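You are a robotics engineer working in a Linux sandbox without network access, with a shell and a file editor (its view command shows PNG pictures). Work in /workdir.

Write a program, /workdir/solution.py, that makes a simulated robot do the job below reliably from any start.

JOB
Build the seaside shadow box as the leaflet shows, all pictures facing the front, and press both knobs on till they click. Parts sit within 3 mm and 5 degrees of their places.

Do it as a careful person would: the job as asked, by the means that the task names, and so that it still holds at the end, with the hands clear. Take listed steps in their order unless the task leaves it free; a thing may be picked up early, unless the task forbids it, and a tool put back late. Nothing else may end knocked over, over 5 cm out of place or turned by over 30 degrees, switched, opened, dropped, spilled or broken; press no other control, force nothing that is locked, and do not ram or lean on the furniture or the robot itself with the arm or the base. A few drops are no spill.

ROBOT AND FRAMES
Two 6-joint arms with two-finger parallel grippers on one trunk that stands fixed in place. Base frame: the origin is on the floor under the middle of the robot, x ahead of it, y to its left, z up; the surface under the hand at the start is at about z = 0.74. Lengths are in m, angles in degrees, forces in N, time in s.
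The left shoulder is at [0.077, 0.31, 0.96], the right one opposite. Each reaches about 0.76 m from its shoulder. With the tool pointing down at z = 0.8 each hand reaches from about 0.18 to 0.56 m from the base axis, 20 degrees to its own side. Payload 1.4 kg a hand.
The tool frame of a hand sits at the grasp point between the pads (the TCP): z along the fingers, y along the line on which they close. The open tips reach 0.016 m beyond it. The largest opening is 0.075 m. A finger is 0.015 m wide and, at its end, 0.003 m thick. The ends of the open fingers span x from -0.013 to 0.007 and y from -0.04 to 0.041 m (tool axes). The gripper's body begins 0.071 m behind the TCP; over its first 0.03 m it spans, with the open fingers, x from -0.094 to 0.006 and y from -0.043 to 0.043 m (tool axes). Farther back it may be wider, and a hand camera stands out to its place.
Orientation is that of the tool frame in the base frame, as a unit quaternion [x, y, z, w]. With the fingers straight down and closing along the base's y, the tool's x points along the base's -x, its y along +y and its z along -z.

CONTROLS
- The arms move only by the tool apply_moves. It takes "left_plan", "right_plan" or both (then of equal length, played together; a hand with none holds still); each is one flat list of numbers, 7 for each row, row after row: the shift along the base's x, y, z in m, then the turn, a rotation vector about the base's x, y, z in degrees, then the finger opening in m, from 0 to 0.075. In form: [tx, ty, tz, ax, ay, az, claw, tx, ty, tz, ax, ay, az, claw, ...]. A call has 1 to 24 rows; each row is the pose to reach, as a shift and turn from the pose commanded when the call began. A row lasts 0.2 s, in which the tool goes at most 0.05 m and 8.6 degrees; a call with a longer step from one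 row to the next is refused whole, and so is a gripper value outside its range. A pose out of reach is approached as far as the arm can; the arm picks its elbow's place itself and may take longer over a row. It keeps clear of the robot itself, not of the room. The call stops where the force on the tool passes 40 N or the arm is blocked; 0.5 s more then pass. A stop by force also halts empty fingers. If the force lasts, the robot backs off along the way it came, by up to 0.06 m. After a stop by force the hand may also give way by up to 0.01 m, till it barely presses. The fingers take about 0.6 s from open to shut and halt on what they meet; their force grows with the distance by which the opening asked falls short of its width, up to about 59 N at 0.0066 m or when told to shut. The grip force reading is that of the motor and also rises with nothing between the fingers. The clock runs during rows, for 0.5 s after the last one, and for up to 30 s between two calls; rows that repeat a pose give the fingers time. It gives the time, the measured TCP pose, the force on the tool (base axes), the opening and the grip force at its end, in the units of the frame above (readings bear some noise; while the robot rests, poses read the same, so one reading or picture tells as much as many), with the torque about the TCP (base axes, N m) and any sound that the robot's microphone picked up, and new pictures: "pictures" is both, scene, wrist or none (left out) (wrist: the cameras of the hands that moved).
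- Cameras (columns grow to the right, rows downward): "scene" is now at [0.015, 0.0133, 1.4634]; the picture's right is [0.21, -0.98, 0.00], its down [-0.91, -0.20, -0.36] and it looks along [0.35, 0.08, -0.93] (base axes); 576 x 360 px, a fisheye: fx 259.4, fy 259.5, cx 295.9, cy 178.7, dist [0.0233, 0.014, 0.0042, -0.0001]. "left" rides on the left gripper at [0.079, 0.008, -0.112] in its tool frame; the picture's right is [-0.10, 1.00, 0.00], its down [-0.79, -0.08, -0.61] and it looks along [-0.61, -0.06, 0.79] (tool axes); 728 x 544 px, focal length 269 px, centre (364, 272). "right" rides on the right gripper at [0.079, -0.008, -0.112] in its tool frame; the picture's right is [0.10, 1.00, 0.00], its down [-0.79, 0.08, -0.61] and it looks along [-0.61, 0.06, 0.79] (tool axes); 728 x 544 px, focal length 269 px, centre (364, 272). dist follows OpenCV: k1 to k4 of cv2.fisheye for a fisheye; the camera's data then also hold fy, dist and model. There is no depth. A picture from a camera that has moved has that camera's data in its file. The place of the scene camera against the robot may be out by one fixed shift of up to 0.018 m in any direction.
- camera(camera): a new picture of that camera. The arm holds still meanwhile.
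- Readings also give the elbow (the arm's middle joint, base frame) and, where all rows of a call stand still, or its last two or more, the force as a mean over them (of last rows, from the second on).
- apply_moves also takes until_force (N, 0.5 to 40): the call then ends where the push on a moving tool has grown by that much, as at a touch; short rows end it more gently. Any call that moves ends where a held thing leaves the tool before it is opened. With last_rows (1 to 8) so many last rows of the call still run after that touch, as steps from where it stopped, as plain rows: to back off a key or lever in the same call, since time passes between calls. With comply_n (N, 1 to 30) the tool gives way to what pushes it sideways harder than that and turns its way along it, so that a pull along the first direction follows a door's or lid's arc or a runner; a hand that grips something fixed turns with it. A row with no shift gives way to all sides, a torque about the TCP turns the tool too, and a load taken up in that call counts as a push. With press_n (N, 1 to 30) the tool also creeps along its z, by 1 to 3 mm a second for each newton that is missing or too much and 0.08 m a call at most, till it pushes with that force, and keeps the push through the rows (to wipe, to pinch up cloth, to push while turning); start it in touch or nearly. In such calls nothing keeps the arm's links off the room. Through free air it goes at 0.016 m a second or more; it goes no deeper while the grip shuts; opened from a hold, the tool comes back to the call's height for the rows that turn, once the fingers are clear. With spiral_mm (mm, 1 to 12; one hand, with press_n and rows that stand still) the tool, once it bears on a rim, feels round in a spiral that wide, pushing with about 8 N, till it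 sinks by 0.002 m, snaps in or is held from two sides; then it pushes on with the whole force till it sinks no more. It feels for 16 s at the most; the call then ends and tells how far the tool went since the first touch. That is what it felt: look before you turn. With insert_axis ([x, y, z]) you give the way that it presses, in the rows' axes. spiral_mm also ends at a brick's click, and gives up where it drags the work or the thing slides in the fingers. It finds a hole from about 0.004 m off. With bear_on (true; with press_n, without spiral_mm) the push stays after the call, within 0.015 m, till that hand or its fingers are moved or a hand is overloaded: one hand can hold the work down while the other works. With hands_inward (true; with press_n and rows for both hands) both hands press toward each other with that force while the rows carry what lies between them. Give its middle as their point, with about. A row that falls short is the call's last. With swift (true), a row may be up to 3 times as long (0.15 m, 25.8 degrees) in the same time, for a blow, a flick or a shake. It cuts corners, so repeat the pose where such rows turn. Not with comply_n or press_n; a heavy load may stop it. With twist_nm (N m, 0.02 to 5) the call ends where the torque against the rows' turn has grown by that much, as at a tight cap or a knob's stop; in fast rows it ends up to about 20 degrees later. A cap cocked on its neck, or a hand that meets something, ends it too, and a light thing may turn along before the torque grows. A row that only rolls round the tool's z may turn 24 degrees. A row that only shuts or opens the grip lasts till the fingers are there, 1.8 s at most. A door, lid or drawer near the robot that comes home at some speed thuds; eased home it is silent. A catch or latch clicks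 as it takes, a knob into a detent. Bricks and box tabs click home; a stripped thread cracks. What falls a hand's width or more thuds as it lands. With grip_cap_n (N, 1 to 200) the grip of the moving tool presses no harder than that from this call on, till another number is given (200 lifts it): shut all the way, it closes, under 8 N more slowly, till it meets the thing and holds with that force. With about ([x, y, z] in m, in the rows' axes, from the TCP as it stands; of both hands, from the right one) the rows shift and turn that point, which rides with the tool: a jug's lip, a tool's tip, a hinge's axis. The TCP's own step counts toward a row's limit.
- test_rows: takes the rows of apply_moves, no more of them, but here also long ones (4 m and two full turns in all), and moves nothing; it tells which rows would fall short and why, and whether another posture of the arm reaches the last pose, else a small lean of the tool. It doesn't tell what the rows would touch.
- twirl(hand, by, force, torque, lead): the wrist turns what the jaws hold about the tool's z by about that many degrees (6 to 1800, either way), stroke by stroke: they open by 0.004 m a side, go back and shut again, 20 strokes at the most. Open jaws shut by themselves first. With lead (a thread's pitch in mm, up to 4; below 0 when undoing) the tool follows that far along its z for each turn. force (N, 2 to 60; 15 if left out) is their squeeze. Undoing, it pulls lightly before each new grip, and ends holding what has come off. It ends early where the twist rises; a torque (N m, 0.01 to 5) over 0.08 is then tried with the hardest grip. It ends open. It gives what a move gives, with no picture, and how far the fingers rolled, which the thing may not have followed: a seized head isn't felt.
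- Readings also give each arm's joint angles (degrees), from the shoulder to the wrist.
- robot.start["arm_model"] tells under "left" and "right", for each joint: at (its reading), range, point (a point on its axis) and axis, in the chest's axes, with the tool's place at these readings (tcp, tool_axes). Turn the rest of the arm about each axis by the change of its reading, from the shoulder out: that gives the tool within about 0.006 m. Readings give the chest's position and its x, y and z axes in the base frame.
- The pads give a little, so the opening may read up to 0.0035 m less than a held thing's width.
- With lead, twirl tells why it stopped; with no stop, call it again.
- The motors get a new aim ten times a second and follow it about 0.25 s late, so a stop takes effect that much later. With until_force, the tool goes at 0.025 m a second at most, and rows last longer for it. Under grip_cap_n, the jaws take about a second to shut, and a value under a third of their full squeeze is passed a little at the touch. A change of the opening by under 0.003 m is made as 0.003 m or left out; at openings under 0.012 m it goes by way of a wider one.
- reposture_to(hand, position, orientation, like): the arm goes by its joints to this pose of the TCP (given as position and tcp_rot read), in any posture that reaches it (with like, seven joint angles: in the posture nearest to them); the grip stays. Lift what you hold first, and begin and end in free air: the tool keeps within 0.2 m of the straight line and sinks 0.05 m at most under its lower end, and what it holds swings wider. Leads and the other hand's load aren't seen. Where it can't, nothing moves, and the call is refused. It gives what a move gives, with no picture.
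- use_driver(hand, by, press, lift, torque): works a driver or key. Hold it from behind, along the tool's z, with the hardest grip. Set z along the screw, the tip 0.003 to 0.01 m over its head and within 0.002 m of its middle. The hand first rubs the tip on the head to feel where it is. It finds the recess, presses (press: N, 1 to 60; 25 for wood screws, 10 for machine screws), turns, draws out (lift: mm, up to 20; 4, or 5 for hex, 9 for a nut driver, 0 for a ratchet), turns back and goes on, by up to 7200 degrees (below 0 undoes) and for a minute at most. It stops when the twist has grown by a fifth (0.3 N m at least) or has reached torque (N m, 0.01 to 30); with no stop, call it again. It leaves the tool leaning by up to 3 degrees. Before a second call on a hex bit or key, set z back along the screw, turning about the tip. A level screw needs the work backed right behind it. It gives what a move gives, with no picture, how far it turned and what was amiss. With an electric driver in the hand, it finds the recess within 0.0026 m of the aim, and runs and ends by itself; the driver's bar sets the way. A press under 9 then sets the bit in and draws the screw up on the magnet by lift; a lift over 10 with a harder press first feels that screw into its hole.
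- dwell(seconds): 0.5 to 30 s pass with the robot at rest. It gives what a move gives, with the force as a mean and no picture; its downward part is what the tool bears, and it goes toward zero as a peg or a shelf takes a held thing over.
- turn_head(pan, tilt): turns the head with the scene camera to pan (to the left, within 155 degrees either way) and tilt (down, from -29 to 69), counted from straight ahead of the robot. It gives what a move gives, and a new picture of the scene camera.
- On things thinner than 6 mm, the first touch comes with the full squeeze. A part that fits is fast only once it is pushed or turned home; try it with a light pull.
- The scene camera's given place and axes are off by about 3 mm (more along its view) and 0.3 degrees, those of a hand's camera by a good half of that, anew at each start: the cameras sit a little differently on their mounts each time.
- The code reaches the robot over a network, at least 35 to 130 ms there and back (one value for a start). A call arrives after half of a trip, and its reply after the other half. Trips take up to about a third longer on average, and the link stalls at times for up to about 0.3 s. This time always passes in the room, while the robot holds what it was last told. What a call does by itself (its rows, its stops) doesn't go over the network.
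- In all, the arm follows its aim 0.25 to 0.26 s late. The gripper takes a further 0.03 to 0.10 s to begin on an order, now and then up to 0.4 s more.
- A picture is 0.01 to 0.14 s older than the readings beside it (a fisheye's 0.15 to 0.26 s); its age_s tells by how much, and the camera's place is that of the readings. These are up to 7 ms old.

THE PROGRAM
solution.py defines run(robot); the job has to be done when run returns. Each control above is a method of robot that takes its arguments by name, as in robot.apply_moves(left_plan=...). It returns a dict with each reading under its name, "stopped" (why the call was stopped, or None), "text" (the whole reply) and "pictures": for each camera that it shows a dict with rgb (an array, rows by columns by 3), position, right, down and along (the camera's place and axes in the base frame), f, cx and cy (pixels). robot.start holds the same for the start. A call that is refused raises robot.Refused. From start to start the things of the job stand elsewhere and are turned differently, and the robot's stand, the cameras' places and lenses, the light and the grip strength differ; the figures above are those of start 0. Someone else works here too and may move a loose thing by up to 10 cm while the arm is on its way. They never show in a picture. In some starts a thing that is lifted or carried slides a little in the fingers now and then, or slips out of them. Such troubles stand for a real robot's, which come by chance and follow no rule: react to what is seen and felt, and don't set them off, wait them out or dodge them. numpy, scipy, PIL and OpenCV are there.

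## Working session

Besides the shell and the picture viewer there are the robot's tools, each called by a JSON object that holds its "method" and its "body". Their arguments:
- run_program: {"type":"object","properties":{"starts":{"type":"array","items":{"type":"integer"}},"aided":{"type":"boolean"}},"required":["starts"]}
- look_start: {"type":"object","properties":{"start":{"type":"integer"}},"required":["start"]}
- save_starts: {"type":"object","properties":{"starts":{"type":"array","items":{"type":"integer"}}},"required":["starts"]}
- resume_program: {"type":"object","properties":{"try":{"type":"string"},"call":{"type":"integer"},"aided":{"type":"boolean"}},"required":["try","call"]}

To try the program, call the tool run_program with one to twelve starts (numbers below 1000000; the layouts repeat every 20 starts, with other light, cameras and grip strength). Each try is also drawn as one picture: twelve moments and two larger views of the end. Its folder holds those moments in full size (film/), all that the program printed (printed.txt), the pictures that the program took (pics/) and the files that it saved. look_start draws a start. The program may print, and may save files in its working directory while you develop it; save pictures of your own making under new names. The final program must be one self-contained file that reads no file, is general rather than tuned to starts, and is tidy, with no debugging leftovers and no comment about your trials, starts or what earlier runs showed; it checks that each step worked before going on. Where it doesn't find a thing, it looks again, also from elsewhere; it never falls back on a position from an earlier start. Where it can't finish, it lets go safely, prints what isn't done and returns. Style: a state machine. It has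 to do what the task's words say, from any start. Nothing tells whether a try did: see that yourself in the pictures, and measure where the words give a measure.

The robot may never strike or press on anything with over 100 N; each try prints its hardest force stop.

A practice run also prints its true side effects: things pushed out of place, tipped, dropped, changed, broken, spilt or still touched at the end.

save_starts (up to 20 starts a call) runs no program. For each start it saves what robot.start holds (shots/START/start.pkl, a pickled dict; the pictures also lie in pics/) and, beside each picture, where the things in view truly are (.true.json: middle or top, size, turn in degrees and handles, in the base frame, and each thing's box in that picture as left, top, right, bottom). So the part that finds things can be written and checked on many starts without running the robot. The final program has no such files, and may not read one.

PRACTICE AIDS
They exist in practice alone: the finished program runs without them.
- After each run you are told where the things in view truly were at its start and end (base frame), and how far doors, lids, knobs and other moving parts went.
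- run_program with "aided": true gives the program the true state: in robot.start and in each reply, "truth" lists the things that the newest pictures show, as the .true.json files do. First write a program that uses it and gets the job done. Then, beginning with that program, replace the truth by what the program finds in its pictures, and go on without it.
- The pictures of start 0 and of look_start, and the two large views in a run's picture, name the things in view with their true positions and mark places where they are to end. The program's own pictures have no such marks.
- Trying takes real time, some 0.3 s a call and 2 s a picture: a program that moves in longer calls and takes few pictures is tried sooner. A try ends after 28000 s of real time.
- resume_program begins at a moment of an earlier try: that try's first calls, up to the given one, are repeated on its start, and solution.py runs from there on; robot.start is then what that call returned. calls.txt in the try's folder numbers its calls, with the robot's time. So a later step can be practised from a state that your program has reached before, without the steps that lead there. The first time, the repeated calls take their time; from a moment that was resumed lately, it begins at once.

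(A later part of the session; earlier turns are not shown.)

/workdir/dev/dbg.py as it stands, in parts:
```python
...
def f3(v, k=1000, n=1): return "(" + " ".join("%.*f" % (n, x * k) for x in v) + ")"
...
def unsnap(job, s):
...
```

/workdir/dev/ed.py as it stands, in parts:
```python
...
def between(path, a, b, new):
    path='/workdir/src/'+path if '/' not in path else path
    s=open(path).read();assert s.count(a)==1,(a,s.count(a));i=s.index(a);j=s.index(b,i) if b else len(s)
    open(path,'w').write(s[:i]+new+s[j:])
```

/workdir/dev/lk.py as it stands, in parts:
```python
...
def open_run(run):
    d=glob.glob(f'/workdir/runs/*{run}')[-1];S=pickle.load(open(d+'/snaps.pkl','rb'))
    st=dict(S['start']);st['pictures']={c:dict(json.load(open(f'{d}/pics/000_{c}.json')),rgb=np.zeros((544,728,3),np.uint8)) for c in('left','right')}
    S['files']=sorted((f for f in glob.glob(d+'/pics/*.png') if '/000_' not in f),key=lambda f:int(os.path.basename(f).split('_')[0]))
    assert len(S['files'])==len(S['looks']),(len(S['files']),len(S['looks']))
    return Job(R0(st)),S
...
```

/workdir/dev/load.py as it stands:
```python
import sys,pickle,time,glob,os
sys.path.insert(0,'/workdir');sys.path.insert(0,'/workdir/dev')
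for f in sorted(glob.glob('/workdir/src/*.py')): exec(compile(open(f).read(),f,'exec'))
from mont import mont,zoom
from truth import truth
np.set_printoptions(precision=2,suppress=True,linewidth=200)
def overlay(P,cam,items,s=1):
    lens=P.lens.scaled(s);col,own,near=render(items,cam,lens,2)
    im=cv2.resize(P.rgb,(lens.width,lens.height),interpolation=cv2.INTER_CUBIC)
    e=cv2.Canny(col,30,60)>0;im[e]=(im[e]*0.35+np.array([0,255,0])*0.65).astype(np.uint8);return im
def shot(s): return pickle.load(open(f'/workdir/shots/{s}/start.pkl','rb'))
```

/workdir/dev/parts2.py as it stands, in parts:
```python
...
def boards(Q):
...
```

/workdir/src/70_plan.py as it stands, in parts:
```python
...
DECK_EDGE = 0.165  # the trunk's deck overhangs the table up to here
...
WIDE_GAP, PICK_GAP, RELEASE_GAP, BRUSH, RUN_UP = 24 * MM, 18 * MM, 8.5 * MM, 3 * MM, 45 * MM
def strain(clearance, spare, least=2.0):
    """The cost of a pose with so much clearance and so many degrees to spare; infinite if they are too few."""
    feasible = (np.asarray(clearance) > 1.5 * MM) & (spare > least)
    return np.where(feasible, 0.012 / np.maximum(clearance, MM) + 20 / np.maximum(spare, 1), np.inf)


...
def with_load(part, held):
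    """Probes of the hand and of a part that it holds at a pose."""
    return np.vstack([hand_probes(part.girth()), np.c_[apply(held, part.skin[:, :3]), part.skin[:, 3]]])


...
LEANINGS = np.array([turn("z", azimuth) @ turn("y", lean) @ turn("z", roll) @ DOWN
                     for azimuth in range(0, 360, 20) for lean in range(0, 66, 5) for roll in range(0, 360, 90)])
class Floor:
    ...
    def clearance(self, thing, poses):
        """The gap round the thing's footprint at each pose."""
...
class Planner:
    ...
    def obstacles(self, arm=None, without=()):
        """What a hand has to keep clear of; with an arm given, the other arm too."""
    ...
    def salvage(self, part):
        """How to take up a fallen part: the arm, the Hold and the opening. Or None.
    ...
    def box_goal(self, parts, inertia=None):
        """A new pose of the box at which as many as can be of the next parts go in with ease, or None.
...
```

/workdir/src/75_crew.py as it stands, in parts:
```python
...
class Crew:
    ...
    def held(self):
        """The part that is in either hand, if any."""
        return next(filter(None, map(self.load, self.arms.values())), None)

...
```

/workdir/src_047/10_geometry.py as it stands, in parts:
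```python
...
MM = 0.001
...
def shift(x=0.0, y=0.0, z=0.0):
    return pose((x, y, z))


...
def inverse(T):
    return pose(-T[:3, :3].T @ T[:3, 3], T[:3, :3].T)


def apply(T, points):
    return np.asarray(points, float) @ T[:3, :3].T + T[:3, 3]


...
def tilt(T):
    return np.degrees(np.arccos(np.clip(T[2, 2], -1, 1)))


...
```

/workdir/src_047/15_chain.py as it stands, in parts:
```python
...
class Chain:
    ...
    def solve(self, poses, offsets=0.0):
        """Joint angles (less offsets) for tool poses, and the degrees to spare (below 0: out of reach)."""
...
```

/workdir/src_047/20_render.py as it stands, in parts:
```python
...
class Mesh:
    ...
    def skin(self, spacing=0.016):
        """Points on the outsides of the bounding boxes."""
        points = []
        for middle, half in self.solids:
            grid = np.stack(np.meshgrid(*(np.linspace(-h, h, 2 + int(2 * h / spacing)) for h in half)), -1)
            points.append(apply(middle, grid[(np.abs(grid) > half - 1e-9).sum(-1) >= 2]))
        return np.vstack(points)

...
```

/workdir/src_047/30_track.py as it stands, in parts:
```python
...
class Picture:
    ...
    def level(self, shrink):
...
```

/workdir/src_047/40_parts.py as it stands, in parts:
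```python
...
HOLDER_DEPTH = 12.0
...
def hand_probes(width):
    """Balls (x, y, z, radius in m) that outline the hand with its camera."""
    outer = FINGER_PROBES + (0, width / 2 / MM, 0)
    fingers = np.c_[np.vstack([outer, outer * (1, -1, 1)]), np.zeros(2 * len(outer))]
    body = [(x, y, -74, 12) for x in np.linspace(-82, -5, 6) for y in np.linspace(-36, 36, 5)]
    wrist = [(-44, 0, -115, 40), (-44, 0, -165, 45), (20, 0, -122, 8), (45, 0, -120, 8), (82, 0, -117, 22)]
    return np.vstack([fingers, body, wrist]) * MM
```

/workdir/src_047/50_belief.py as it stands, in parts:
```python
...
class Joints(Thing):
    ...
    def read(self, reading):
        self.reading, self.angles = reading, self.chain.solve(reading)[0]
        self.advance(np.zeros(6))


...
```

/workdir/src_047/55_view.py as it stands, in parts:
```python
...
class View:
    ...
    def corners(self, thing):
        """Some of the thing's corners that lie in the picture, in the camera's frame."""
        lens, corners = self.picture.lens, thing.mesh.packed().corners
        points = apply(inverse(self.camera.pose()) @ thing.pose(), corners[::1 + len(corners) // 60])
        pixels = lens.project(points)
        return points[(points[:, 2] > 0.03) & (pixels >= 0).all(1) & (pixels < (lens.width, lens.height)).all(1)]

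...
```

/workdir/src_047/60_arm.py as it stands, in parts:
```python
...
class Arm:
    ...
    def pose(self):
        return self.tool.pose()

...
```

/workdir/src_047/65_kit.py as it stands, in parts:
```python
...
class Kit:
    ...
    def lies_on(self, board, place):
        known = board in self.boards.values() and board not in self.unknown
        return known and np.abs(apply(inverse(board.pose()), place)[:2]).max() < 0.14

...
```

```bash
cd /workdir; cat src/60_arm.py src/75_crew.py
```

```text
# ---------------------------------------------------------------------------
# Moving an arm
# ---------------------------------------------------------------------------
class Trouble(Exception):
    """A step did not work out."""


class Obstacles:
    """The bounding boxes of some (mesh, pose) items."""
    FAR = 0.04

    def __init__(self, items):
        solids = [(inverse(T @ middle), half) for mesh, T in items for middle, half in mesh.solids]
        self.frames = np.array([frame for frame, _ in solids]).reshape(-1, 4, 4)
        self.halves = np.array([half for _, half in solids]).reshape(-1, 3)

    def distances(self, points, chosen=slice(None)):
        frames = self.frames[chosen]
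        local = points @ frames[:, :3, :3].transpose(0, 2, 1) + frames[:, None, :3, 3]
        beyond = np.abs(local) - self.halves[chosen, None]
        return np.linalg.norm(np.maximum(beyond, 0), axis=2) + np.minimum(beyond.max(2), 0)

    def clearance(self, T, probes):
        """The least gap, up to FAR, between the boxes and balls (x, y, z, radius) given in the frame T."""
        points = apply(T, probes[:, :3])
        low, high = points.min(0), points.max(0)
        frames = self.frames
        middles = -(frames[:, None, :3, 3] @ frames[:, :3, :3])[:, 0]
        extents = (self.halves[:, None] @ np.abs(frames[:, :3, :3]))[:, 0] + self.FAR + probes[:, 3].max()
        near = ((middles + extents > low) & (middles - extents < high)).all(1)
        return min((self.distances(points, near) - probes[:, 3]).min(initial=self.FAR), self.FAR)


class Arm:
    """One arm. All poses that it is given are true ones, as the belief has them."""
    OFFSETS = np.radians([0.5, 0.6, 0.6, 3, 2.5, 3.5])
    SLACK = sigmas(1.2, 0.35)
    FRICTION = np.array([0.13, 0.5, 0.2, 0.15, 0.24, 0.18])
    SCATTER, LEAST_STEP = np.radians([0.1, 0.14, 0.18, 0.16, 0.12, 0.13]), 0.06
    STIFFNESS, WIDEST = np.radians([80, 80, 80, 11, 10, 10]), 0.075

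    def __init__(self, robot, belief, side):
        self.robot, self.belief, self.side, self.chain = robot, belief, side, Chain(robot.start, side)
        self.outward = 1 if side == "left" else -1
        self.berth = shift(0.186, 0.48 * self.outward, 0.99) @ turn("z", 55 * self.outward) @ DOWN
        self.shoulder = belief.add(Thing("shoulder", None, None, np.eye(4)), sigmas(25, 0.05))
        self.joints = belief.add(Joints(self.chain, self.shoulder), self.OFFSETS)
        self.tool = belief.add(Thing("hand", None, self.joints, np.eye(4)), self.SLACK)
        # Whatever the joints' offsets, the position reads about right on the table ahead of the shoulder.
        self.joints.read(shift(0.38, 0.31 * self.outward, 0.8) @ DOWN)
        belief.tell(belief.slopes(self.joints)[:3], np.zeros(3), np.full(3, 2.5 * MM))
        self.clicks = 0
        self.note(robot.start)
        shot = robot.start["pictures"][side]
        self.lens, mount = hand_picture(shot).lens, inverse(self.joints.reading) @ camera_pose(shot)
        self.camera = belief.add(Thing("camera", None, self.tool, mount), sigmas(1.5, 0.2))
        self.command, self.opening = self.joints.reading, self.width
        self.friction, self.sag = self.FRICTION, np.zeros(6)

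    def pose(self):
        return self.tool.pose()

    def items(self):
        return hand_items(self.pose(), self.width)

    def fingers(self):
        return Mesh().add(FINGER, shift(y=self.width / 2)).add(FINGER, MIRROR @ shift(y=self.width / 2))

    def links(self):
        """The forearm and the wrist, as rough bars."""
        places = apply(self.shoulder.local, self.joints.places)
        return [(Mesh().block((-42, 42), (-42, 42), (-30, np.linalg.norm(b - a) / MM + 30), CHARCOAL), pointing(a, b))
                for a, b in zip(places[1:5], places[2:6])]

    def balls(self, angles):
        """Balls (x, y, z, radius) that outline the arm from the elbow on, at these joint readings."""
        places = apply(self.shoulder.local, self.chain.forward(angles + self.joints.offsets)[1])
        spine, hand = np.vstack([np.linspace(places[2], places[3], 7), places[4:]]), hand_probes(self.opening)
        hand = np.vstack([hand[hand[:, 3] == 0][::5], hand[hand[:, 3] > 0]])
        return np.vstack([np.c_[spine, np.full(len(spine), 0.05)],
                          np.c_[apply(self.place(angles), hand[:, :3]), hand[:, 3]]])

    def holds(self, thickness, slack=0.0):
        return self.opening == 0 and thickness - 3.6 * MM < self.width < thickness + slack + 1.5 * MM

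    def note(self, reply):
        """Takes in the readings of a reply. What was known of the arm's give fades as it moves."""
        side = self.side
        reading = pose(reply[side + "_position"], Rotation.from_quat(reply[side + "_tcp_rot"]).as_matrix())
        distance, angle = gap(reading, self.joints.reading)
        travel = distance / 0.25 + angle / 60
        share = np.exp(-travel)
        self.tool.local = nudge(share * step_of(self.tool.local))
        self.belief.fade(self.tool, share, self.SLACK)
        self.belief.loosen(self.joints, self.OFFSETS * 0.03 * np.sqrt(travel))
        self.joints.read(reading)
        self.width = reply[side + "_width"]
        self.clicks += any(sound in reply["text"] for sound in ("snap", "click"))

    def solve(self, poses):
        """Joint readings at which the tool truly has these poses, and the degrees to spare."""
        return self.chain.solve(inverse(self.shoulder.local) @ poses @ inverse(self.tool.local), self.joints.offsets)

    def place(self, angles):
        """The tool's true pose at these joint readings."""
        return self.shoulder.local @ self.chain.forward(angles + self.joints.offsets)[0] @ self.tool.local

    def send(self, commands, opening=None, rest=1, pace=0.03, **options):
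        """Plays commanded poses, with rows put between them as needed, and holds the last one. Gives the reply."""
        self.opening = min(self.opening if opening is None else opening, self.WIDEST)
        rows = []
        for a, b in zip([self.command, *commands], commands):
            count = max(1, int(np.ceil(max(np.divide(gap(a, b), (pace, 6))))))
            rows += [blend(a, b, (k + 1) / count) for k in range(count)]
        rows += [rows[-1] if rows else self.command] * rest
        for first in range(0, len(rows), 22):
            chunk, origin = rows[first:first + 22], self.command
            plan = [[*(T[:3, 3] - origin[:3, 3]), *np.degrees(arc_between(origin, T)), self.opening] for T in chunk]
            reply = self.robot.apply_moves(**{self.side + "_plan": np.ravel(plan).tolist()}, **options)
            self.note(reply)
            self.command = chunk[-1]
            if reply["stopped"] or "out of reach" in reply["text"]:
                self.note(self.robot.dwell(seconds=1.0))
                self.command = self.aim(self.joints.angles)
                raise Trouble(f"the {self.side} arm was stopped: {reply['stopped'] or 'out of reach'}")
        return reply

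    def eased(self, path):
        """A path of joint readings with more put between them where the elbow, nearly straight, has to go slowly."""
        rows = []
        for a, b in zip([self.joints.angles, *path], path):
            rate = np.interp(min(a[2], b[2]), (30, 55), (2, 6))
            rows += list(np.linspace(a, b, 2 + int(abs(b[2] - a[2]) / rate))[1:])
        return rows

    def drive(self, path, free=True, lead=0.0, **options):
        """Goes through joint readings, commanding each joint ahead by a lead and by what its friction holds back.

        A joint that is to stay is commanded to the middle of its friction band. In free air, the
        error that remains tells how wide the bands are and where they lie.
        """
        reached, ways, commands = self.joints.angles, np.zeros(6), []
        for angles in self.eased(path):
            moving = np.abs(angles - reached) > self.LEAST_STEP
            ways = np.where(moving, np.sign(angles - reached), ways)
            reached = np.where(moving, angles, reached)
            commands.append(self.aim(reached + lead + ways * self.friction))
        self.send(commands, **options)
        if free:
            short = np.clip(reached - self.joints.angles, -1, 1)
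            self.sag = np.clip(self.sag + 0.3 * short * ((ways != 0) | (np.abs(short) > 0.3)), -2.5, 2.5)
            self.friction = np.clip(self.friction + 0.1 * np.clip(short, -0.4, 0.4) * ways,
                                    0.5 * self.FRICTION, 2 * self.FRICTION)

    def aim(self, angles):
        """The pose to command for these joint angles, given how the joints sag."""
        return self.chain.forward(np.clip(angles + self.sag, *(self.chain.limits + (0.5, -0.5)).T))[0]

    def lead(self, points, forces):
        """The degrees by which the soft joints are deflected when the hand exerts forces at points (base frame)."""
        here = self.pose()
        force, torque = np.sum(forces, 0), np.cross(np.subtract(points, here[:3, 3]), forces).sum(0)
        return self.joints.slopes.T @ np.r_[force @ here[:3, :3], torque @ here[:3, :3]] / self.STIFFNESS

    def glide(self, poses, pace=0.01, **options):
        """Goes straight from pose to pose."""
        path = []
        for a, b in zip([self.pose(), *poses], poses):
            count = max(1, int(np.ceil(max(np.divide(gap(a, b), (pace, 4))))))
            path += [blend(a, b, (k + 1) / count) for k in range(count)]
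        self.drive(self.solve(path)[0], **options)

    def rise(self, height, **options):
        self.glide([shift(z=height) @ self.pose()], **options)

    def error(self, goal, point):
        """The step that would bring a point of the tool to the goal, and that point's step for a radian of each joint.

        Both are given in these axes: level along the fingers' faces, across them, and upward along them.
        """
        here, along = self.pose(), np.cross(goal[:3, 1], (0, 0, 1))
        along /= np.linalg.norm(along)
        axes = np.array([along, goal[:3, 1], np.cross(along, goal[:3, 1])])
        step = np.r_[axes @ (apply(goal, point) - apply(here, point)), axes @ arc_between(here, goal)]
        return step, adjoint(inverse(pose(apply(here, point), axes.T)) @ self.joints.pose()) @ self.joints.slopes

    def step_to(self, goal, point, tolerance, **options):
        """One small move toward the goal. As each joint that moves adds some scatter, only the useful ones do."""
        step, slopes = self.error(goal, point)
        step, slopes, best = step / tolerance, slopes / tolerance[:, None], (np.inf, None)
        for used in list(itertools.product((0, 1), repeat=6))[1:]:
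            change = np.linalg.lstsq(slopes * used, step, rcond=None)[0]
            change *= np.degrees(np.abs(change)) > self.LEAST_STEP
            scatter = (slopes * self.SCATTER * (change != 0)) ** 2
            cost = ((step - slopes @ change) ** 2).sum() + 0.5 * scatter.sum() + 1e3 * (not change.any())
            best = min(best, (cost, np.degrees(change)), key=by_first)
        self.drive([self.joints.angles + best[1]], **options)

    def settle(self, goal, point, tolerance, tries=8, **options):
        """Corrects the arm until a point of the tool is within a tolerance of where it would be at the goal."""
        for _ in range(tries):
            if (np.abs(self.error(goal, point)[0]) < tolerance).all():
                return
            self.step_to(goal, point, tolerance, **options)

    def push(self, goal, point, newtons, sway=0.0):
        """Presses a point of the tool straight down, by deflecting the joints from where they would be at a goal.

        With sway, a level force meanwhile winds outward to that many newtons, which works a caught part loose.
        """
        turns = np.linspace(0, 2, 15)[:15 * (sway > 0)]
        winding = sway * (0.4 + 0.3 * turns) * np.exp(2j * np.pi * turns)
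        angles, commands = self.solve(goal)[0], []
        for level in (0, 0, *winding, 0):
            lead = self.lead([apply(self.pose(), point)], [(level.real, level.imag, -newtons)])
            commands.append(self.aim(angles + lead + np.clip(lead, -self.friction, self.friction)))
        self.send(commands, rest=2, pace=0.015 if sway else 0.008)

    def tow(self, track, held, sole):
        """Slides a gripped thing along a track. The joints lead by what the friction under its sole takes."""
        newtons = 3.5
        for first in range(0, len(track) - 1, 4):
            leg = track[first:first + 5]
            feet, ways = apply(leg[0], sole), apply(leg[-1], sole) - apply(leg[0], sole)
            unit = self.lead(feet, ways / (np.linalg.norm(ways, axis=1)[:, None] + 0.3 * MM) / len(sole))
            goals = [shift(z=-2 * MM) @ T @ held for T in leg[1:]]
            self.glide(goals, pace=0.004, free=False, lead=newtons * unit)
            short, torques = self.solve(goals[-1])[0] - self.joints.angles, unit * self.STIFFNESS
            newtons = np.clip(newtons + 0.6 * short @ torques / (unit @ torques + 0.05), 1, 8)
        self.relax()

    def relax(self):
        """Stops pushing: the joints are commanded to where they are."""
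        self.drive([self.joints.angles], free=False, pace=0.008)

    def jaws(self, opening):
        self.send([], opening, rest=4)

    def exits(self, end, obstacles, probes, room):
        """Clear ways up and in from a pose, each as its cost, its joint readings and the gap at its far end."""
        radius = self.chain.radius(end)
        inward = self.chain.to_wrist(end) * (-1, -1, 0) / radius
        needed, found = min(obstacles.clearance(end, probes) - 1.5 * MM, room), []
        for lift, pull, power in itertools.product((0, 0.03, 0.06, 0.1, 0.15), (0, 0.04, 0.09), (2, 0.7)):
            if (power < 1 and not (lift and pull)) or pull > max(radius - 0.14, 0):
                continue
            shares = np.linspace(0, 1, 2 + int((lift + pull) / 0.015))
            steps = np.outer(shares ** power, inward * pull) + np.outer(shares, (0, 0, lift))
            path, spare = self.solve([shift(*step) @ end for step in steps])
            path = np.clip(path, *(self.chain.limits + (1, -1)).T)
            gaps = [obstacles.clearance(self.place(angles), probes) for angles in path]
            if min(gaps) >= needed:
                stretch = np.maximum(np.minimum(spare[0], (14, 3)) - spare.min(), 0) @ (0.012, 0.06)
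                cost = lift + 1.3 * pull + 10 * max(room - gaps[-1], 0) + stretch
                found.append((cost, list(path), gaps[-1] - 1.5 * MM))
        return found

    def routes(self, goal, obstacles, probes, room=0.022):
        """Clear ways to the goal, as joint readings, the shortest first. A way may rise and draw in at either end."""
        def crossing(a, b, gaps):
            ends = self.place(a), self.place(b)
            distance, angle = gap(*ends)
            path = np.linspace(a, b, 2 + int(max(distance / 0.02, angle / 5, np.abs(b - a).max() / 5)))
            for T in map(self.place, path):
                needed = min(room, *(near + 0.1 * gap(T, end)[0] for near, end in zip(gaps, ends)))
< truncated lines 266-316 >
...    return View(self.belief, picture, self.head)

    def views(self):
        """Views of the whole table: from the head at several gazes, then from each free hand."""
        for gaze in ((0, 58), (15, 62), (-15, 62), (0, 48)):
            yield self.overview(*gaze)
        for arm in self.arms.values():
            for y in (0.3, 0.05):
                if not self.load(arm) and self.visit(arm, self.plan.overlooks(arm, (0.4, y * arm.outward, TABLE_Z))):
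                    yield self.snap(arm)
            self.park(arm)

    def study(self, view, anchor, without=None):
        """Fits the belief to the things that stand on the table, the anchor first. Gives each one's Match.

        While their board's place is in doubt the striped panels are left out, as they also fit one stripe off.
        """
        things, unused = self.kit.things(), [without, self.kit.leaflet, self.kit.pane, self.held()]
        if anchor is self.kit.boards["left"] and view.doubt(anchor) > 3.5:
            unused += self.kit.striped
        aside = [thing for thing in things if thing in unused]
        return view.study([anchor] + [thing for thing in things if thing not in (anchor, *aside)], aside)

    def locate(self, view, anchor, without=None):
        """Studies a hand camera's view. Gives a merit: 0 if the anchor is not in it, over 1 if all matches well.

        If things match poorly, the hand may be farther off than was thought, or the anchor may have been moved.
        """
        before = self.belief.state()
        best = 0, before
        for attempt in range(3):
            self.belief.restore(before)
            if attempt == 1:
                self.belief.loosen(view.camera.parent, sigmas(5, 1.5))
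            if attempt == 2 and not self.kit.seek(view, anchor, anchor.pose()[:3, 3], 0.12):
                break
            matches = self.study(view, anchor, without)
            match = witnessed(matches, anchor)
            merit = match.seen * (match.share + overall(matches) - 0.1 * attempt)
            best = max(best, (merit, self.belief.state()), key=by_first)
            if match.clear and overall(matches) >= 0.5:
                break
        self.belief.restore(best[1])
        return best[0]

    def look(self, arm, anchor, without=None):
        """A studied view from a hand's camera, and whether the anchor is in it.

        A picture that surprises may show the arm or a thing still on its way, so it is taken again.
        """
        before, expected = self.belief.state(), inverse(arm.pose()) @ anchor.pose()
        view = self.snap(arm)
        merit = self.locate(view, anchor, without)
        if merit < 0.95 or not within(inverse(arm.pose()) @ anchor.pose(), expected, 0.01, 3):
            self.belief.restore(before)
            view = self.snap(arm)
            merit = self.locate(view, anchor, without)
        return view, merit > 0

    def spot(self, view, part):
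        """Fits one part to a view, and gives its Match. A loose part is searched for if it has been moved."""
        others = [thing for thing in self.kit.things() if thing is not part]
        if part.fallen:
            return self.spot_fallen(view, part, others)
        if part.parent is None:
            self.belief.loosen(part, flat(1.5, 0.1 if part in self.kit.knobs else 1))
            match = view.study([part], others, axis=np.array([0, 0, 1.0]))[part]
            if not match.clear and self.kit.seek(view, part, part.pose()[:3, 3], 0.12):
                match = view.study([part], others)[part]
            return match
        own = view.camera is self.arms[part.side].camera
        if part is self.kit.pane and own:
            return Match()
        if part is self.held() and part.upright:
            return view.study([part], others, 0)[part] if own else self.spot_held(view, part, others)
        match = view.study([part], others, None, (part.parent if part is self.held() else part).pose()[:3, 1])[part]
        if match.count and not match.clear and part in self.kit.cutouts and part.parent is self.kit.box:
            return self.fit_lean(view, part) or match
        return match

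    def spot_fallen(self, view, part, others):
        """Fits a fallen part to a view. If it matches poorly, it may lie farther off than was thought."""
        before = self.belief.state()
        best = -1, None, before
        for doubt, toll in ((0.3, 0), (5, 0.15)):
            if best[0] < 0.55:
                self.belief.restore(before)
                self.belief.loosen(part, sigmas(doubt, doubt), shift(*part.middle))
                match = view.study([part], others)[part]
                best = max(best, (match.share - toll, match, self.belief.state()), key=by_first)
        self.belief.restore(best[2])
        return best[1]

    def spot_held(self, view, plate, others):
        """Fits a plate in the other hand to a view. If it matches poorly, it may have slid down between the pads.

        A view in which little of the plate shows is not used, as stray edges would fit it as well.
        """
        before, axis = self.belief.state(), plate.parent.pose()[:3, 1]
        best = 0, Match(), before
        for slide in (None, 0, 4 * MM, 8 * MM, 12 * MM):
            self.belief.restore(before)
            plate.local = plate.local @ shift(z=-(slide or 0))
            match = view.study([plate], others, None if slide is None else 0, axis)[plate]
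            if match.count < (60 if slide else 35):
                break
            flush = abs(plate.local[1, 1]) > np.cos(np.radians(3.5))
            if match.seen and flush and (match.clear or not slide):
                best = max(best, (match.share - 0.1 * bool(slide), match, self.belief.state()), key=by_first)
            if best[0] > (0.97 if slide is None else 0.72):
                break
        self.belief.restore(best[2])
        return best[1]

    def fit_lean(self, view, cutout):
        """Fits a cutout that may stand upright in its socket, lean on a wall of it, or be wedged in it.

        Gives its Match if that is a clear one.
        """
        others = [thing for thing in self.kit.things() if thing is not cutout]
        before = self.belief.state()
        best = 0, None, before
        for angles in ((0, 2.5, -2.5, 5, -5), (8, -8, 11, -11, 14, -14)):
            for angle in angles * (best[0] == 0):
                self.belief.restore(before)
                self.belief.put(cutout, self.kit.box, cutout.seat @ turn("x", angle), IN_SLOT)
                self.belief.loosen(cutout, sigmas((0, 0.1, 0.2), 0) * max(abs(angle) - 5, 0))
                match = view.study([cutout], others, 0)[cutout]
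                merit = match.share * match.clear - 0.03 * (angle != 0)
                best = max(best, (merit, match, self.belief.state()), key=by_first)
        self.belief.restore(best[2])
        return best[1]

    def sight(self, arm, thing):
        """Looks at a thing, or at what it stands in, and makes sure that it is there."""
        base = thing.parent or thing
        if base in self.kit.parts:
            view, _ = self.look(arm, self.kit.nearest(base.pose()[:3, 3]), base)
            match = self.spot(view, base)
            found = match.seen or (base.fallen and (match.share > 0.25 or not match.missing))
        else:
            view, found = self.look(arm, base)
        if not found:
            raise Trouble(f"the {thing.name} is not in sight")
        return view

    def find_fingers(self, arm, view):
        """Fits the camera's place on the hand to the outline of the open fingers."""
        arm.tool.mesh = arm.fingers()
        close_up = View(self.belief, view.picture, arm.camera, lambda: arm.items()[2:])
        return close_up.study([arm.tool], self.kit.things(), doubt=3)[arm.tool].seen

    def face_off(self, giver, taker):
        """Each hand's camera looks at the other's fingers and at the part between them."""
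        for arm in (giver, taker):
            other, picture = self.other(arm), self.snap(arm).picture
            other.tool.mesh = other.fingers()
            view = View(self.belief, picture, arm.camera, lambda: arm.items() + other.items()[2:])
            shown = [other.tool, self.held()]
            view.study(shown, [thing for thing in self.kit.things() if thing not in shown])

    def reach(self, arm, goal, opening=None):
        """Takes a hand to a pose if there is a way that is clear of the room and of the other arm. Tells whether."""
        part, other = self.load(arm), self.other(arm)
        if within(arm.pose(), goal, 0.001, 0.3) and opening in (None, arm.opening):
            return True
        probes = with_load(part, part.local) if part else hand_probes(max(arm.opening, opening or 0))
        company = other.balls(other.joints.angles)
        room = min(0.04, apart(arm.balls(arm.joints.angles), company) - 0.005)
        target, spare = arm.solve(goal)
        if spare > -1 and apart(arm.balls(target), company) > room:
            for path in itertools.islice(arm.routes(goal, self.plan.obstacles(arm, [part]), probes), 12):
                if all(apart(arm.balls(angles), company) > room for angles in path):
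                    arm.drive(path, opening=opening, rest=2)
                    return True
        return False

    def visit(self, arm, goals):
        """Takes a hand to the first of some poses that it can reach. Tells whether there was one."""
        return any(self.reach(arm, goal) for goal in itertools.islice(goals, 6))

    def parked(self, arm):
        return gap(arm.pose(), arm.berth)[0] < 0.04

    def park(self, *arms):
        """Draws arms back beside their shoulders. An arm that bars the way is drawn back too."""
        for arm in self.free_first(arms) + self.free_first(self.arms.values()) * 2:
            if not self.parked(arm) and not all(map(self.parked, arms)):
                self.reach(arm, arm.berth)
        if not all(map(self.parked, arms)):
            raise Trouble("there is no clear way back for the hands")

    def travel(self, arm, goal, opening=None):
        """Takes a hand to a pose; the other arm is parked if it is in the way."""
        if not self.reach(arm, goal, opening):
            self.park(self.other(arm))
            if not self.reach(arm, goal, opening):
                raise Trouble(f"there is no clear way for the {arm.side} hand")

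    def creep(self, arm, step, enough):
        """Moves a hand straight up or down, as far as it reaches, till the clearance round it is enough."""
        part, height = self.load(arm), 0
        probes = with_load(part, part.local) if part else hand_probes(arm.opening)
        obstacles = self.plan.obstacles(arm, [part])
        while abs(height) < 0.3 and not enough(obstacles.clearance(shift(z=height) @ arm.pose(), probes)):
            if arm.solve(shift(z=height + step) @ arm.pose())[1] < 1:
                break
            height += step
        if height:
            arm.rise(height, pace=0.005)

    def back_off(self, arm):
        if not self.parked(arm):
            self.creep(arm, 0.01, lambda clearance: clearance > 0.02)

    def let_go(self, arm):
        if arm.opening == 0:
            arm.jaws(arm.width + 0.012)
        if self.load(arm):
            self.load(arm).clasp = None
            self.belief.attach(self.load(arm), None)

    def take_hold(self, arm, thing, grip, way, thickness, opening, slack=0.0):
        """Closes the hand on a thing at a grip in its frame. Gives False if that has to be planned anew.

        way leads from there to where the hand sets out. slack is how much thicker the thing may seem, being askew.
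        """
        aimed, back, inch = thing.pose() @ grip, shift(*way), np.divide(way, np.linalg.norm(way)) * MM
        self.travel(arm, back @ aimed, opening)
        self.sight(arm, thing)
        above, play = back @ thing.pose() @ grip, opening - thickness - slack
        if not within(thing.pose() @ grip, aimed, 0.012, 8) or arm.solve(above)[1] < 2:
            return False
        aimed = thing.pose() @ grip
        arm.settle(above, PINCH, sigmas((3, play / MM / 9, 6), 1.5), 4)
        if abs(arm.error(above, PINCH)[0][1]) > play / 4:
            return False
        arm.glide([shift(*2 * inch) @ aimed], pace=0.006)
        if arm.error(aimed, PINCH)[0][2] < -0.011:
            arm.glide([back @ arm.pose()])
            raise Trouble(f"the fingers have come down on something by the {thing.name}")
        self.sight(arm, thing)
        if not within(thing.pose() @ grip, aimed, 0.006, 6):
            arm.glide([back @ arm.pose()])
            return False
        for short in (0, 2.5):
            arm.settle(shift(*short * inch) @ thing.pose() @ grip, PINCH, sigmas((1.5, 0.7, 1.5), (1.0, 1.5, 0.7)), 6)
            arm.jaws(0.0)
            if arm.holds(thickness, slack):
                return True
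            closed = arm.width
            arm.jaws(opening)
            self.sight(arm, thing)
            if closed < thickness or not within(thing.pose() @ grip, aimed, 0.006, 6):
                break
        raise Trouble(f"the fingers closed to {closed / MM:.1f} mm on the {thing.name}")

    def take_in(self, arm, part, grip):
        """From now on the part rides on a hand, whose fingers have centred it as they closed."""
        part.side, part.fallen = arm.side, False
        self.belief.attach(part, arm.tool)
        self.loosen_in_hand(part, (0.3, 3, 0.3), (3, 0.5, 3))
        centred = sigmas(0.5, 3) if part.clasp else sigmas(0.15, (2, 0, 3) if part in self.kit.knobs else (1, 0, 0.2))
        self.belief.steer(part, inverse(grip), inverse(part.local) @ shift(*PINCH), slice(1, 6, 2), centred)

    def loosen_in_hand(self, part, mm, degrees):
        """The held part may have slid in the fingers by so much, along and about the tool's axes."""
        self.belief.loosen(part, sigmas(mm, degrees), inverse(part.local) @ shift(*PINCH))

    def post_watcher(self, fitting):
        """Brings the free hand's camera to where it sees the face of the held plate. Tells whether it does."""
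        watcher = self.other(fitting.arm)
        posts = iter(self.plan.lookouts(watcher, fitting.arm, fitting.part, fitting.aim(0)))
        for _ in range(3):
            if self.visit(watcher, posts):
                view, found = self.look(watcher, fitting.base)
                if found and self.spot(view, fitting.part).seen:
                    return True
        return False

    def check(self, fitting, eyes):
        """Looks at a part and its base with the cameras of some arms. Gives the part's Match in each picture."""
        matches = []
        for arm in eyes:
            view, found = self.look(arm, fitting.base, fitting.part)
            if found:
                matches.append(self.spot(view, fitting.part))
        if not matches:
            raise Trouble(f"the {fitting.base.name} is not in sight")
        return matches
```

```bash
cd /workdir; sed -n 258,280p src/60_arm.py; cat > /tmp/t2.py <<'E'
exec(open('/workdir/dev/lk.py').read().split("if __name__")[0])
import time
job,S=open_run('047_start242');pl=job.plan
for s in S['states']:
    if s['state']=='retrieve' and s['call'] in (459,):
        unsnap(job,s);p=job.todo[0]
        print(f3(p.pose()[:3,3],1,3),tilt(p.pose()))
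        op=pl.perch
        def perch(*a):
            t0=time.time();r=op(*a);print('perch',a[1].side,r is not None,'%.1f'%(time.time()-t0));return r
        pl.perch=perch
        for arm in job.arms.values():
            def mk(arm,orig):
                def routes(*a):
                    r=list(itertools.islice(orig(*a),1));print('routes',arm.side,len(r));return r
                return routes
            arm.routes=mk(arm,arm.routes)
        r=pl.salvage(p)
E
./build.sh dev/dbg.py dev/drop.py; timeout 200 python3 /tmp/t2.py | head -40; grep -n "^\[\?.*retrieve\|set_down\|stand_up" runs/047_start242/log.txt | head -20
```

```text
    def routes(self, goal, obstacles, probes, room=0.022):
        """Clear ways to the goal, as joint readings, the shortest first. A way may rise and draw in at either end."""
        def crossing(a, b, gaps):
            ends = self.place(a), self.place(b)
            distance, angle = gap(*ends)
            path = np.linspace(a, b, 2 + int(max(distance / 0.02, angle / 5, np.abs(b - a).max() / 5)))
            for T in map(self.place, path):
                needed = min(room, *(near + 0.1 * gap(T, end)[0] for near, end in zip(gaps, ends)))
                if obstacles.clearance(T, probes) < needed:
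                    return None
            return list(path)

        pairs = itertools.product(*(self.exits(end, obstacles, probes, room) for end in (self.pose(), goal)))
        for (_, first, near), (_, last, far) in sorted(pairs, key=lambda pair: pair[0][0] + pair[1][0]):
            middle = crossing(first[-1], last[-1], (near, far))
            if middle:
                yield first[1:] + middle + last[::-1]


3417 solution.py
(0.437 -0.439 0.764) 176.94946565134478
perch right False 1.4
perch right False 1.5
perch right False 1.5
perch right False 1.5
perch right False 1.5
perch right False 1.4
perch right False 1.5
perch right False 1.5
perch right False 1.5
perch right False 1.5
perch right False 1.5
perch right False 1.5
perch right False 1.4
perch right False 1.5
perch right False 1.6
perch right False 1.5
perch right False 1.5
perch right False 1.4
perch right False 1.5
perch right False 1.4
perch right False 1.5
perch right False 1.5
perch right False 1.5
perch right False 1.5
perch right False 1.5
perch right False 1.5
perch right False 1.5
perch right False 1.5
perch right False 1.4
perch right False 1.4
401: 316  825 STATE retrieve front knob 
437: 344  894 STATE retrieve front knob 
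450: 353  911 STATE stand_up front knob 
466: 367  948 STATE retrieve front knob 
479: 374  959 STATE stand_up front knob 
594: 459 1124 STATE retrieve back knob 
607: 471 1142 STATE stand_up back knob 
623: 485 1176 STATE retrieve back knob 
643: 498 1205 STATE retrieve back knob 
656: 508 1219 STATE stand_up back knob 
```

```bash
cd /workdir; cat > /tmp/e.py <<'E'
exec(open('/workdir/dev/ed.py').read())
between('70_plan.py','        obstacles, knob, found = self.obstacles(without=[part]), part in self.kit.knobs, []\n','    def box_goal(','''        obstacles, found = self.obstacles(without=[part]), []
        hand, ledge = hand_probes(width + 12 * MM), 0 if part in self.kit.knobs else HOLDER_DEPTH * MM
        probes, turned = np.vstack([with_load(part, held), hand]), LEANINGS @ pose(matrix=held[:3, :3])
        turned[:, :2, 3] = -turned[:, :2, :3] @ part.middle
        turned[:, 2, 3] = ledge - (turned[:, 2, :3] @ part.mesh.corners.T).min(1)
        poses = turned @ inverse(held)
        above = (poses[:, 2, :3] @ hand[:, :3].T + poses[:, 2, 3:] - hand[:, 3]).min(1) > 0
        poses, tilts = poses[above], np.degrees(np.arccos(np.clip(turned[above, 2, 2], -1, 1)))
        spots = itertools.product((-0.03, -0.07, 0.01, 0.08, -0.19, 0.19), (-0.06, -0.01), (0,))
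        for spot, board in itertools.product(spots, self.kit.boards.values()):
            spot = apply(board.pose(), spot)
            place, astray = shift(*spot[:2], self.kit.level(spot)), not self.kit.lies_on(part.board, spot)
            if obstacles.clearance(place, np.array([[0, 0, 0.035 + ledge, 0]])) > 0.034 and spot[0] > DECK_EDGE + 0.07:
                tools = place @ poses
                ways = np.stack([tools, shift(z=0.03) @ tools, tools @ shift(z=-RUN_UP)], 1)
                costs = tilts / 5 + strain(1, arm.solve(ways)[1].min(1), 4) + 3 * astray
                found += [(cost, tool) for cost, tool in zip(costs, tools) if np.isfinite(cost)]
        tools = (tool for _, tool in sorted(found, key=by_first)[:3000])
        return next((tool for tool in tools if obstacles.clearance(shift(z=2 * MM) @ tool, probes) > 1.5 * MM), None)

''')
E
cat dev/ed.py; python3 /tmp/e.py; sed -n 276,305p src/70_plan.py; ./build.sh dev/dbg.py dev/drop.py; timeout 500 python3 /tmp/t.py
```

```text
def sub(path, old, new, count=1):
    path='/workdir/src/'+path if '/' not in path else path
    s=open(path).read()
    assert s.count(old)>=1,(path,old)
    assert count!=1 or s.count(old)==1,(path,old,s.count(old))
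    open(path,'w').write(s.replace(old,new))
def between(path, a, b, new):
    path='/workdir/src/'+path if '/' not in path else path
    s=open(path).read();assert s.count(a)==1,(a,s.count(a));i=s.index(a);j=s.index(b,i) if b else len(s)
    open(path,'w').write(s[:i]+new+s[j:])
        return None

    def perch(self, part, arm, held, width):
        """The tool pose that sets a held part down in an open place, as near to upright as can be. Or None.

        Should a knob drop onto its side there, it can at least be had in a better hold next time.
        """
        obstacles, found = self.obstacles(without=[part]), []
        hand, ledge = hand_probes(width + 12 * MM), 0 if part in self.kit.knobs else HOLDER_DEPTH * MM
        probes, turned = np.vstack([with_load(part, held), hand]), LEANINGS @ pose(matrix=held[:3, :3])
        turned[:, :2, 3] = -turned[:, :2, :3] @ part.middle
        turned[:, 2, 3] = ledge - (turned[:, 2, :3] @ part.mesh.corners.T).min(1)
        poses = turned @ inverse(held)
        above = (poses[:, 2, :3] @ hand[:, :3].T + poses[:, 2, 3:] - hand[:, 3]).min(1) > 0
        poses, tilts = poses[above], np.degrees(np.arccos(np.clip(turned[above, 2, 2], -1, 1)))
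        spots = itertools.product((-0.03, -0.07, 0.01, 0.08, -0.19, 0.19), (-0.06, -0.01), (0,))
        for spot, board in itertools.product(spots, self.kit.boards.values()):
            spot = apply(board.pose(), spot)
            place, astray = shift(*spot[:2], self.kit.level(spot)), not self.kit.lies_on(part.board, spot)
            if obstacles.clearance(place, np.array([[0, 0, 0.035 + ledge, 0]])) > 0.034 and spot[0] > DECK_EDGE + 0.07:
                tools = place @ poses
                ways = np.stack([tools, shift(z=0.03) @ tools, tools @ shift(z=-RUN_UP)], 1)
                costs = tilts / 5 + strain(1, arm.solve(ways)[1].min(1), 4) + 3 * astray
                found += [(cost, tool) for cost, tool in zip(costs, tools) if np.isfinite(cost)]
        tools = (tool for _, tool in sorted(found, key=by_first)[:3000])
        return next((tool for tool in tools if obstacles.clearance(shift(z=2 * MM) @ tool, probes) > 1.5 * MM), None)

    def box_goal(self, parts, inertia=None):
        """A new pose of the box at which as many as can be of the next parts go in with ease, or None.

3421 solution.py
047_start246 224 top frame tilt 84 ('left', '(-78 26 5)', 'z(-0.00 -0.34 0.94)', 0.02, '0.040') 0.6s
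    perch ('(0.326 -0.366 0.855)', '(0.16 -0.89 -0.42)', 'tilt 95') meeting True 0.2s
047_start244 325 front knob tilt 179 ('right', '(-0 -1 8)', 'z(-0.40 -0.70 0.59)', 0.018000000000000002, '0.038') 3.4s
    perch ('(0.393 -0.174 0.768)', '(0.13 0.75 -0.64)', 'tilt 176') meeting False 1.5s
047_start244 429 front knob tilt 89 ('right', '(-0 -4 8)', 'z(-0.00 -1.00 -0.00)', 0.018000000000000002, '0.038') 0.7s
    perch ('(0.393 -0.173 0.768)', '(0.13 0.75 -0.64)', 'tilt 40') meeting False 0.0s
047_start244 450 front knob tilt 89 ('right', '(-0 -2 8)', 'z(-0.23 -0.85 -0.47)', 0.018000000000000002, '0.038') 0.9s
    perch ('(0.393 -0.174 0.768)', '(0.13 0.75 -0.64)', 'tilt 12') meeting False 0.1s
047_start247 251 top frame tilt 78 ('left', '(-55 -49 3)', 'z(0.00 1.00 -0.00)', 0.0058, '0.026') 0.7s
    perch ('(0.329 -0.307 0.815)', '(0.45 -0.78 -0.42)', 'tilt 25') meeting True 0.3s
047_start247 350 front knob tilt 179 ('right', '(0 1 8)', 'z(0.00 0.81 0.59)', 0.018000000000000002, '0.038') 16.9s
    perch ('(0.308 -0.359 0.767)', '(0.10 0.56 -0.82)', 'tilt 91') meeting False 0.0s
047_start242 344 front knob tilt 90 ('right', '(1 -3 8)', 'z(0.25 -0.95 0.17)', 0.018000000000000002, '0.038') 1.4s
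    perch ('(0.331 -0.488 0.769)', '(-0.04 -0.25 -0.97)', 'tilt 100') meeting False 0.3s
047_start242 459 back knob tilt 177 ('right', '(0 0 10)', 'z(0.45 -0.12 0.88)', 0.018000000000000002, '0.038') 17.0s
    perch ('(0.328 -0.486 0.771)', '(-0.06 -0.34 -0.94)', 'tilt 172') meeting False 1.4s
left ('(0.423 0.331 0.780)', '(0.00 -0.00 -1.00)', 'tilt 0')
surf left ('(0.447 0.062 0.783)', '(0.20 -0.17 -0.97)', 'tilt 0') 0.1s
beach huts left ('(0.445 0.062 0.797)', '(0.20 -0.17 -0.97)', 'tilt 0') 0.1s
boat left ('(0.387 0.164 0.809)', '(0.20 0.17 -0.97)', 'tilt 0') 0.1s
wave left ('(0.377 0.315 0.794)', '(-0.00 0.00 -1.00)', 'tilt 0') 0.1s
pier left ('(0.377 0.225 0.812)', '(-0.00 0.00 -1.00)', 'tilt 0') 0.1s
lighthouse left ('(0.379 0.276 0.828)', '(0.00 -0.00 -1.00)', 'tilt 0') 0.1s
big wheel left ('(0.376 0.314 0.836)', '(-0.00 0.00 -1.00)', 'tilt 0') 0.1s
left side panel left ('(0.435 0.171 0.841)', '(0.24 -0.09 -0.97)', 'tilt 0') 0.1s
right side panel left ('(0.435 0.170 0.842)', '(0.24 -0.09 -0.97)', 'tilt 0') 0.1s
sky right ('(0.431 -0.426 0.844)', '(0.24 -0.09 -0.97)', 'tilt 0') 0.1s
pane right ('(0.432 -0.426 0.843)', '(0.24 -0.09 -0.97)', 'tilt 0') 0.1s
top frame right ('(0.383 -0.318 0.786)', '(0.00 0.00 -1.00)', 'tilt 0') 0.1s
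top frame right ('(0.382 -0.359 0.785)', '(0.00 0.00 -1.00)', 'tilt 0') 0.1s
top frame right ('(0.380 -0.280 0.787)', '(0.00 -0.00 -1.00)', 'tilt 0') 0.1s
front knob right ('(0.383 -0.428 0.771)', '(-0.00 0.00 -1.00)', 'tilt 0') 0.1s
front knob right ('(0.432 -0.423 0.771)', '(0.04 -0.25 -0.97)', 'tilt 0') 0.1s
front knob right ('(0.382 -0.429 0.768)', '(-0.00 -0.00 -1.00)', 'tilt 0') 0.0s
```

```bash
cd /workdir; cat > /tmp/t3.py <<'E'
exec(open('/workdir/dev/lk.py').read().split("if __name__")[0])
import time
for run,call in (('047_start244',325),('047_start242',344),('047_start242',459)):
  job,S=open_run(run);pl=job.plan;self=pl
  s=[s for s in S['states'] if s['state']=='retrieve' and s['call']==call][0]
  unsnap(job,s);part=job.todo[0];t0=time.time()
  arm,hold,op=pl.salvage(part);held=inverse(hold.grip);width=hold.clasp
  print(run,call,'salvage %.1f'%(time.time()-t0), 'skin radii',np.unique(part.skin[:,3]))
  obstacles=self.obstacles(without=[part])
  hand=hand_probes(width+12*MM);probes=np.vstack([with_load(part,held),hand])
  turned=LEANINGS@pose(matrix=held[:3,:3])
  turned[:, :2, 3] = -turned[:, :2, :3] @ part.middle
  turned[:, 2, 3] = 0 - (turned[:, 2, :3] @ part.mesh.corners.T).min(1)
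  poses = turned @ inverse(held)
  low=(poses[:, 2, :3] @ hand[:, :3].T + poses[:, 2, 3:] - hand[:, 3]).min(1)
  tilts=np.degrees(np.arccos(np.clip(turned[:,2,2],-1,1)))
  print(' best tilt all %.0f above %.0f'%(tilts.min(),tilts[low>0].min()), 'n',(low>0).sum())
  for spot,board in itertools.product(itertools.product((-0.03, -0.07, 0.01, 0.08, -0.19, 0.19), (-0.06, -0.01), (0,)),self.kit.boards.values()):
    spot=apply(board.pose(),spot);place=shift(*spot[:2],self.kit.level(spot))
    c=obstacles.clearance(place,np.array([[0,0,.035,0]]))
    if c>0.034 and spot[0]>DECK_EDGE+.07:
      tools=place@poses
      sp=arm.solve(np.stack([tools,shift(z=.03)@tools,tools@shift(z=-RUN_UP)],1))[1]
      ok=(low>0)&(sp.min(1)>4);ok2=(low>0)&(sp[:,:2].min(1)>4)
      if ok.any():
        k=np.flatnonzero(ok)[tilts[ok].argmin()]
        print('  ',f3(spot,1,3),'tilt %.0f (%.0f)'%(tilts[k],tilts[ok2].min()),'clear %.1f hand %.1f'%(1e3*obstacles.clearance(shift(z=2*MM)@tools[k],probes),1e3*obstacles.clearance(shift(z=2*MM)@tools[k],hand)))
E
timeout 500 python3 /tmp/t3.py; sed -n 405,480p runs/047_start244/log.txt | cut -c1-160 | grep -i "STATE\|Trouble\|regain\|drop"
```

```text
047_start244 325 salvage 3.5 skin radii [0.]
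 best tilt all 61 above 91 n 630
   (0.344 -0.202 0.740) tilt 91 (91) clear -1.4 hand 7.4
   (0.394 -0.204 0.740) tilt 91 (91) clear -1.3 hand 7.5
   (0.345 -0.162 0.740) tilt 91 (91) clear -20.0 hand -20.0
   (0.395 -0.164 0.740) tilt 91 (91) clear -18.6 hand -18.6
   (0.343 -0.242 0.740) tilt 91 (91) clear -1.3 hand 1.4
   (0.393 -0.244 0.740) tilt 91 (91) clear -1.2 hand 1.4
   (0.391 -0.314 0.740) tilt 91 (91) clear -1.9 hand -1.9
   (0.348 -0.042 0.740) tilt 91 (91) clear -36.7 hand -36.7
047_start242 344 salvage 1.6 skin radii [0.]
 best tilt all 35 above 65 n 522
   (0.283 -0.379 0.740) tilt 65 (65) clear -1.4 hand -1.4
   (0.333 -0.381 0.740) tilt 65 (65) clear 0.0 hand 0.0
   (0.285 -0.339 0.740) tilt 65 (65) clear -1.4 hand -1.4
   (0.335 -0.341 0.740) tilt 65 (65) clear -0.1 hand 0.0
   (0.281 -0.419 0.740) tilt 65 (65) clear -1.3 hand -1.3
   (0.331 -0.421 0.740) tilt 65 (65) clear 0.0 hand 0.0
   (0.278 -0.489 0.740) tilt 65 (65) clear -0.0 hand 0.6
   (0.328 -0.491 0.740) tilt 65 (65) clear 0.2 hand 5.2
047_start242 459 salvage 17.7 skin radii [0.]
 best tilt all 87 above 117 n 594
   (0.282 -0.378 0.740) tilt 117 (117) clear -1.5 hand 8.9
   (0.332 -0.380 0.740) tilt 117 (117) clear -1.2 hand 9.1
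   (0.284 -0.338 0.741) tilt 117 (117) clear -1.6 hand 3.2
   (0.334 -0.340 0.740) tilt 117 (117) clear -1.3 hand 3.8
   (0.281 -0.418 0.740) tilt 117 (117) clear -1.4 hand 5.7
   (0.330 -0.420 0.740) tilt 117 (117) clear -1.1 hand 6.5
   (0.277 -0.488 0.740) tilt 117 (117) clear -35.9 hand -35.9
   (0.327 -0.490 0.740) tilt 117 (117) clear -36.0 hand -36.0
   (0.289 -0.218 0.741) tilt 117 (117) clear -1.1 hand 3.2
 330  850 STATE rummage front knob 
 336  872 STATE retrieve front knob 
 338  881 TROUBLE there is no clear way for the left hand
 338  881 STATE recover front knob 
 340  883 STATE survey front knob 
 341  885 STATE rummage front knob 
 347  901 STATE retrieve front knob 
 349  909 TROUBLE there is no clear way for the left hand
 349  909 STATE recover front knob 
 351  911 STATE survey front knob 
 352  914 STATE rummage front knob 
 358  930 STATE retrieve front knob 
 368  947 STATE stand_up front knob 
```

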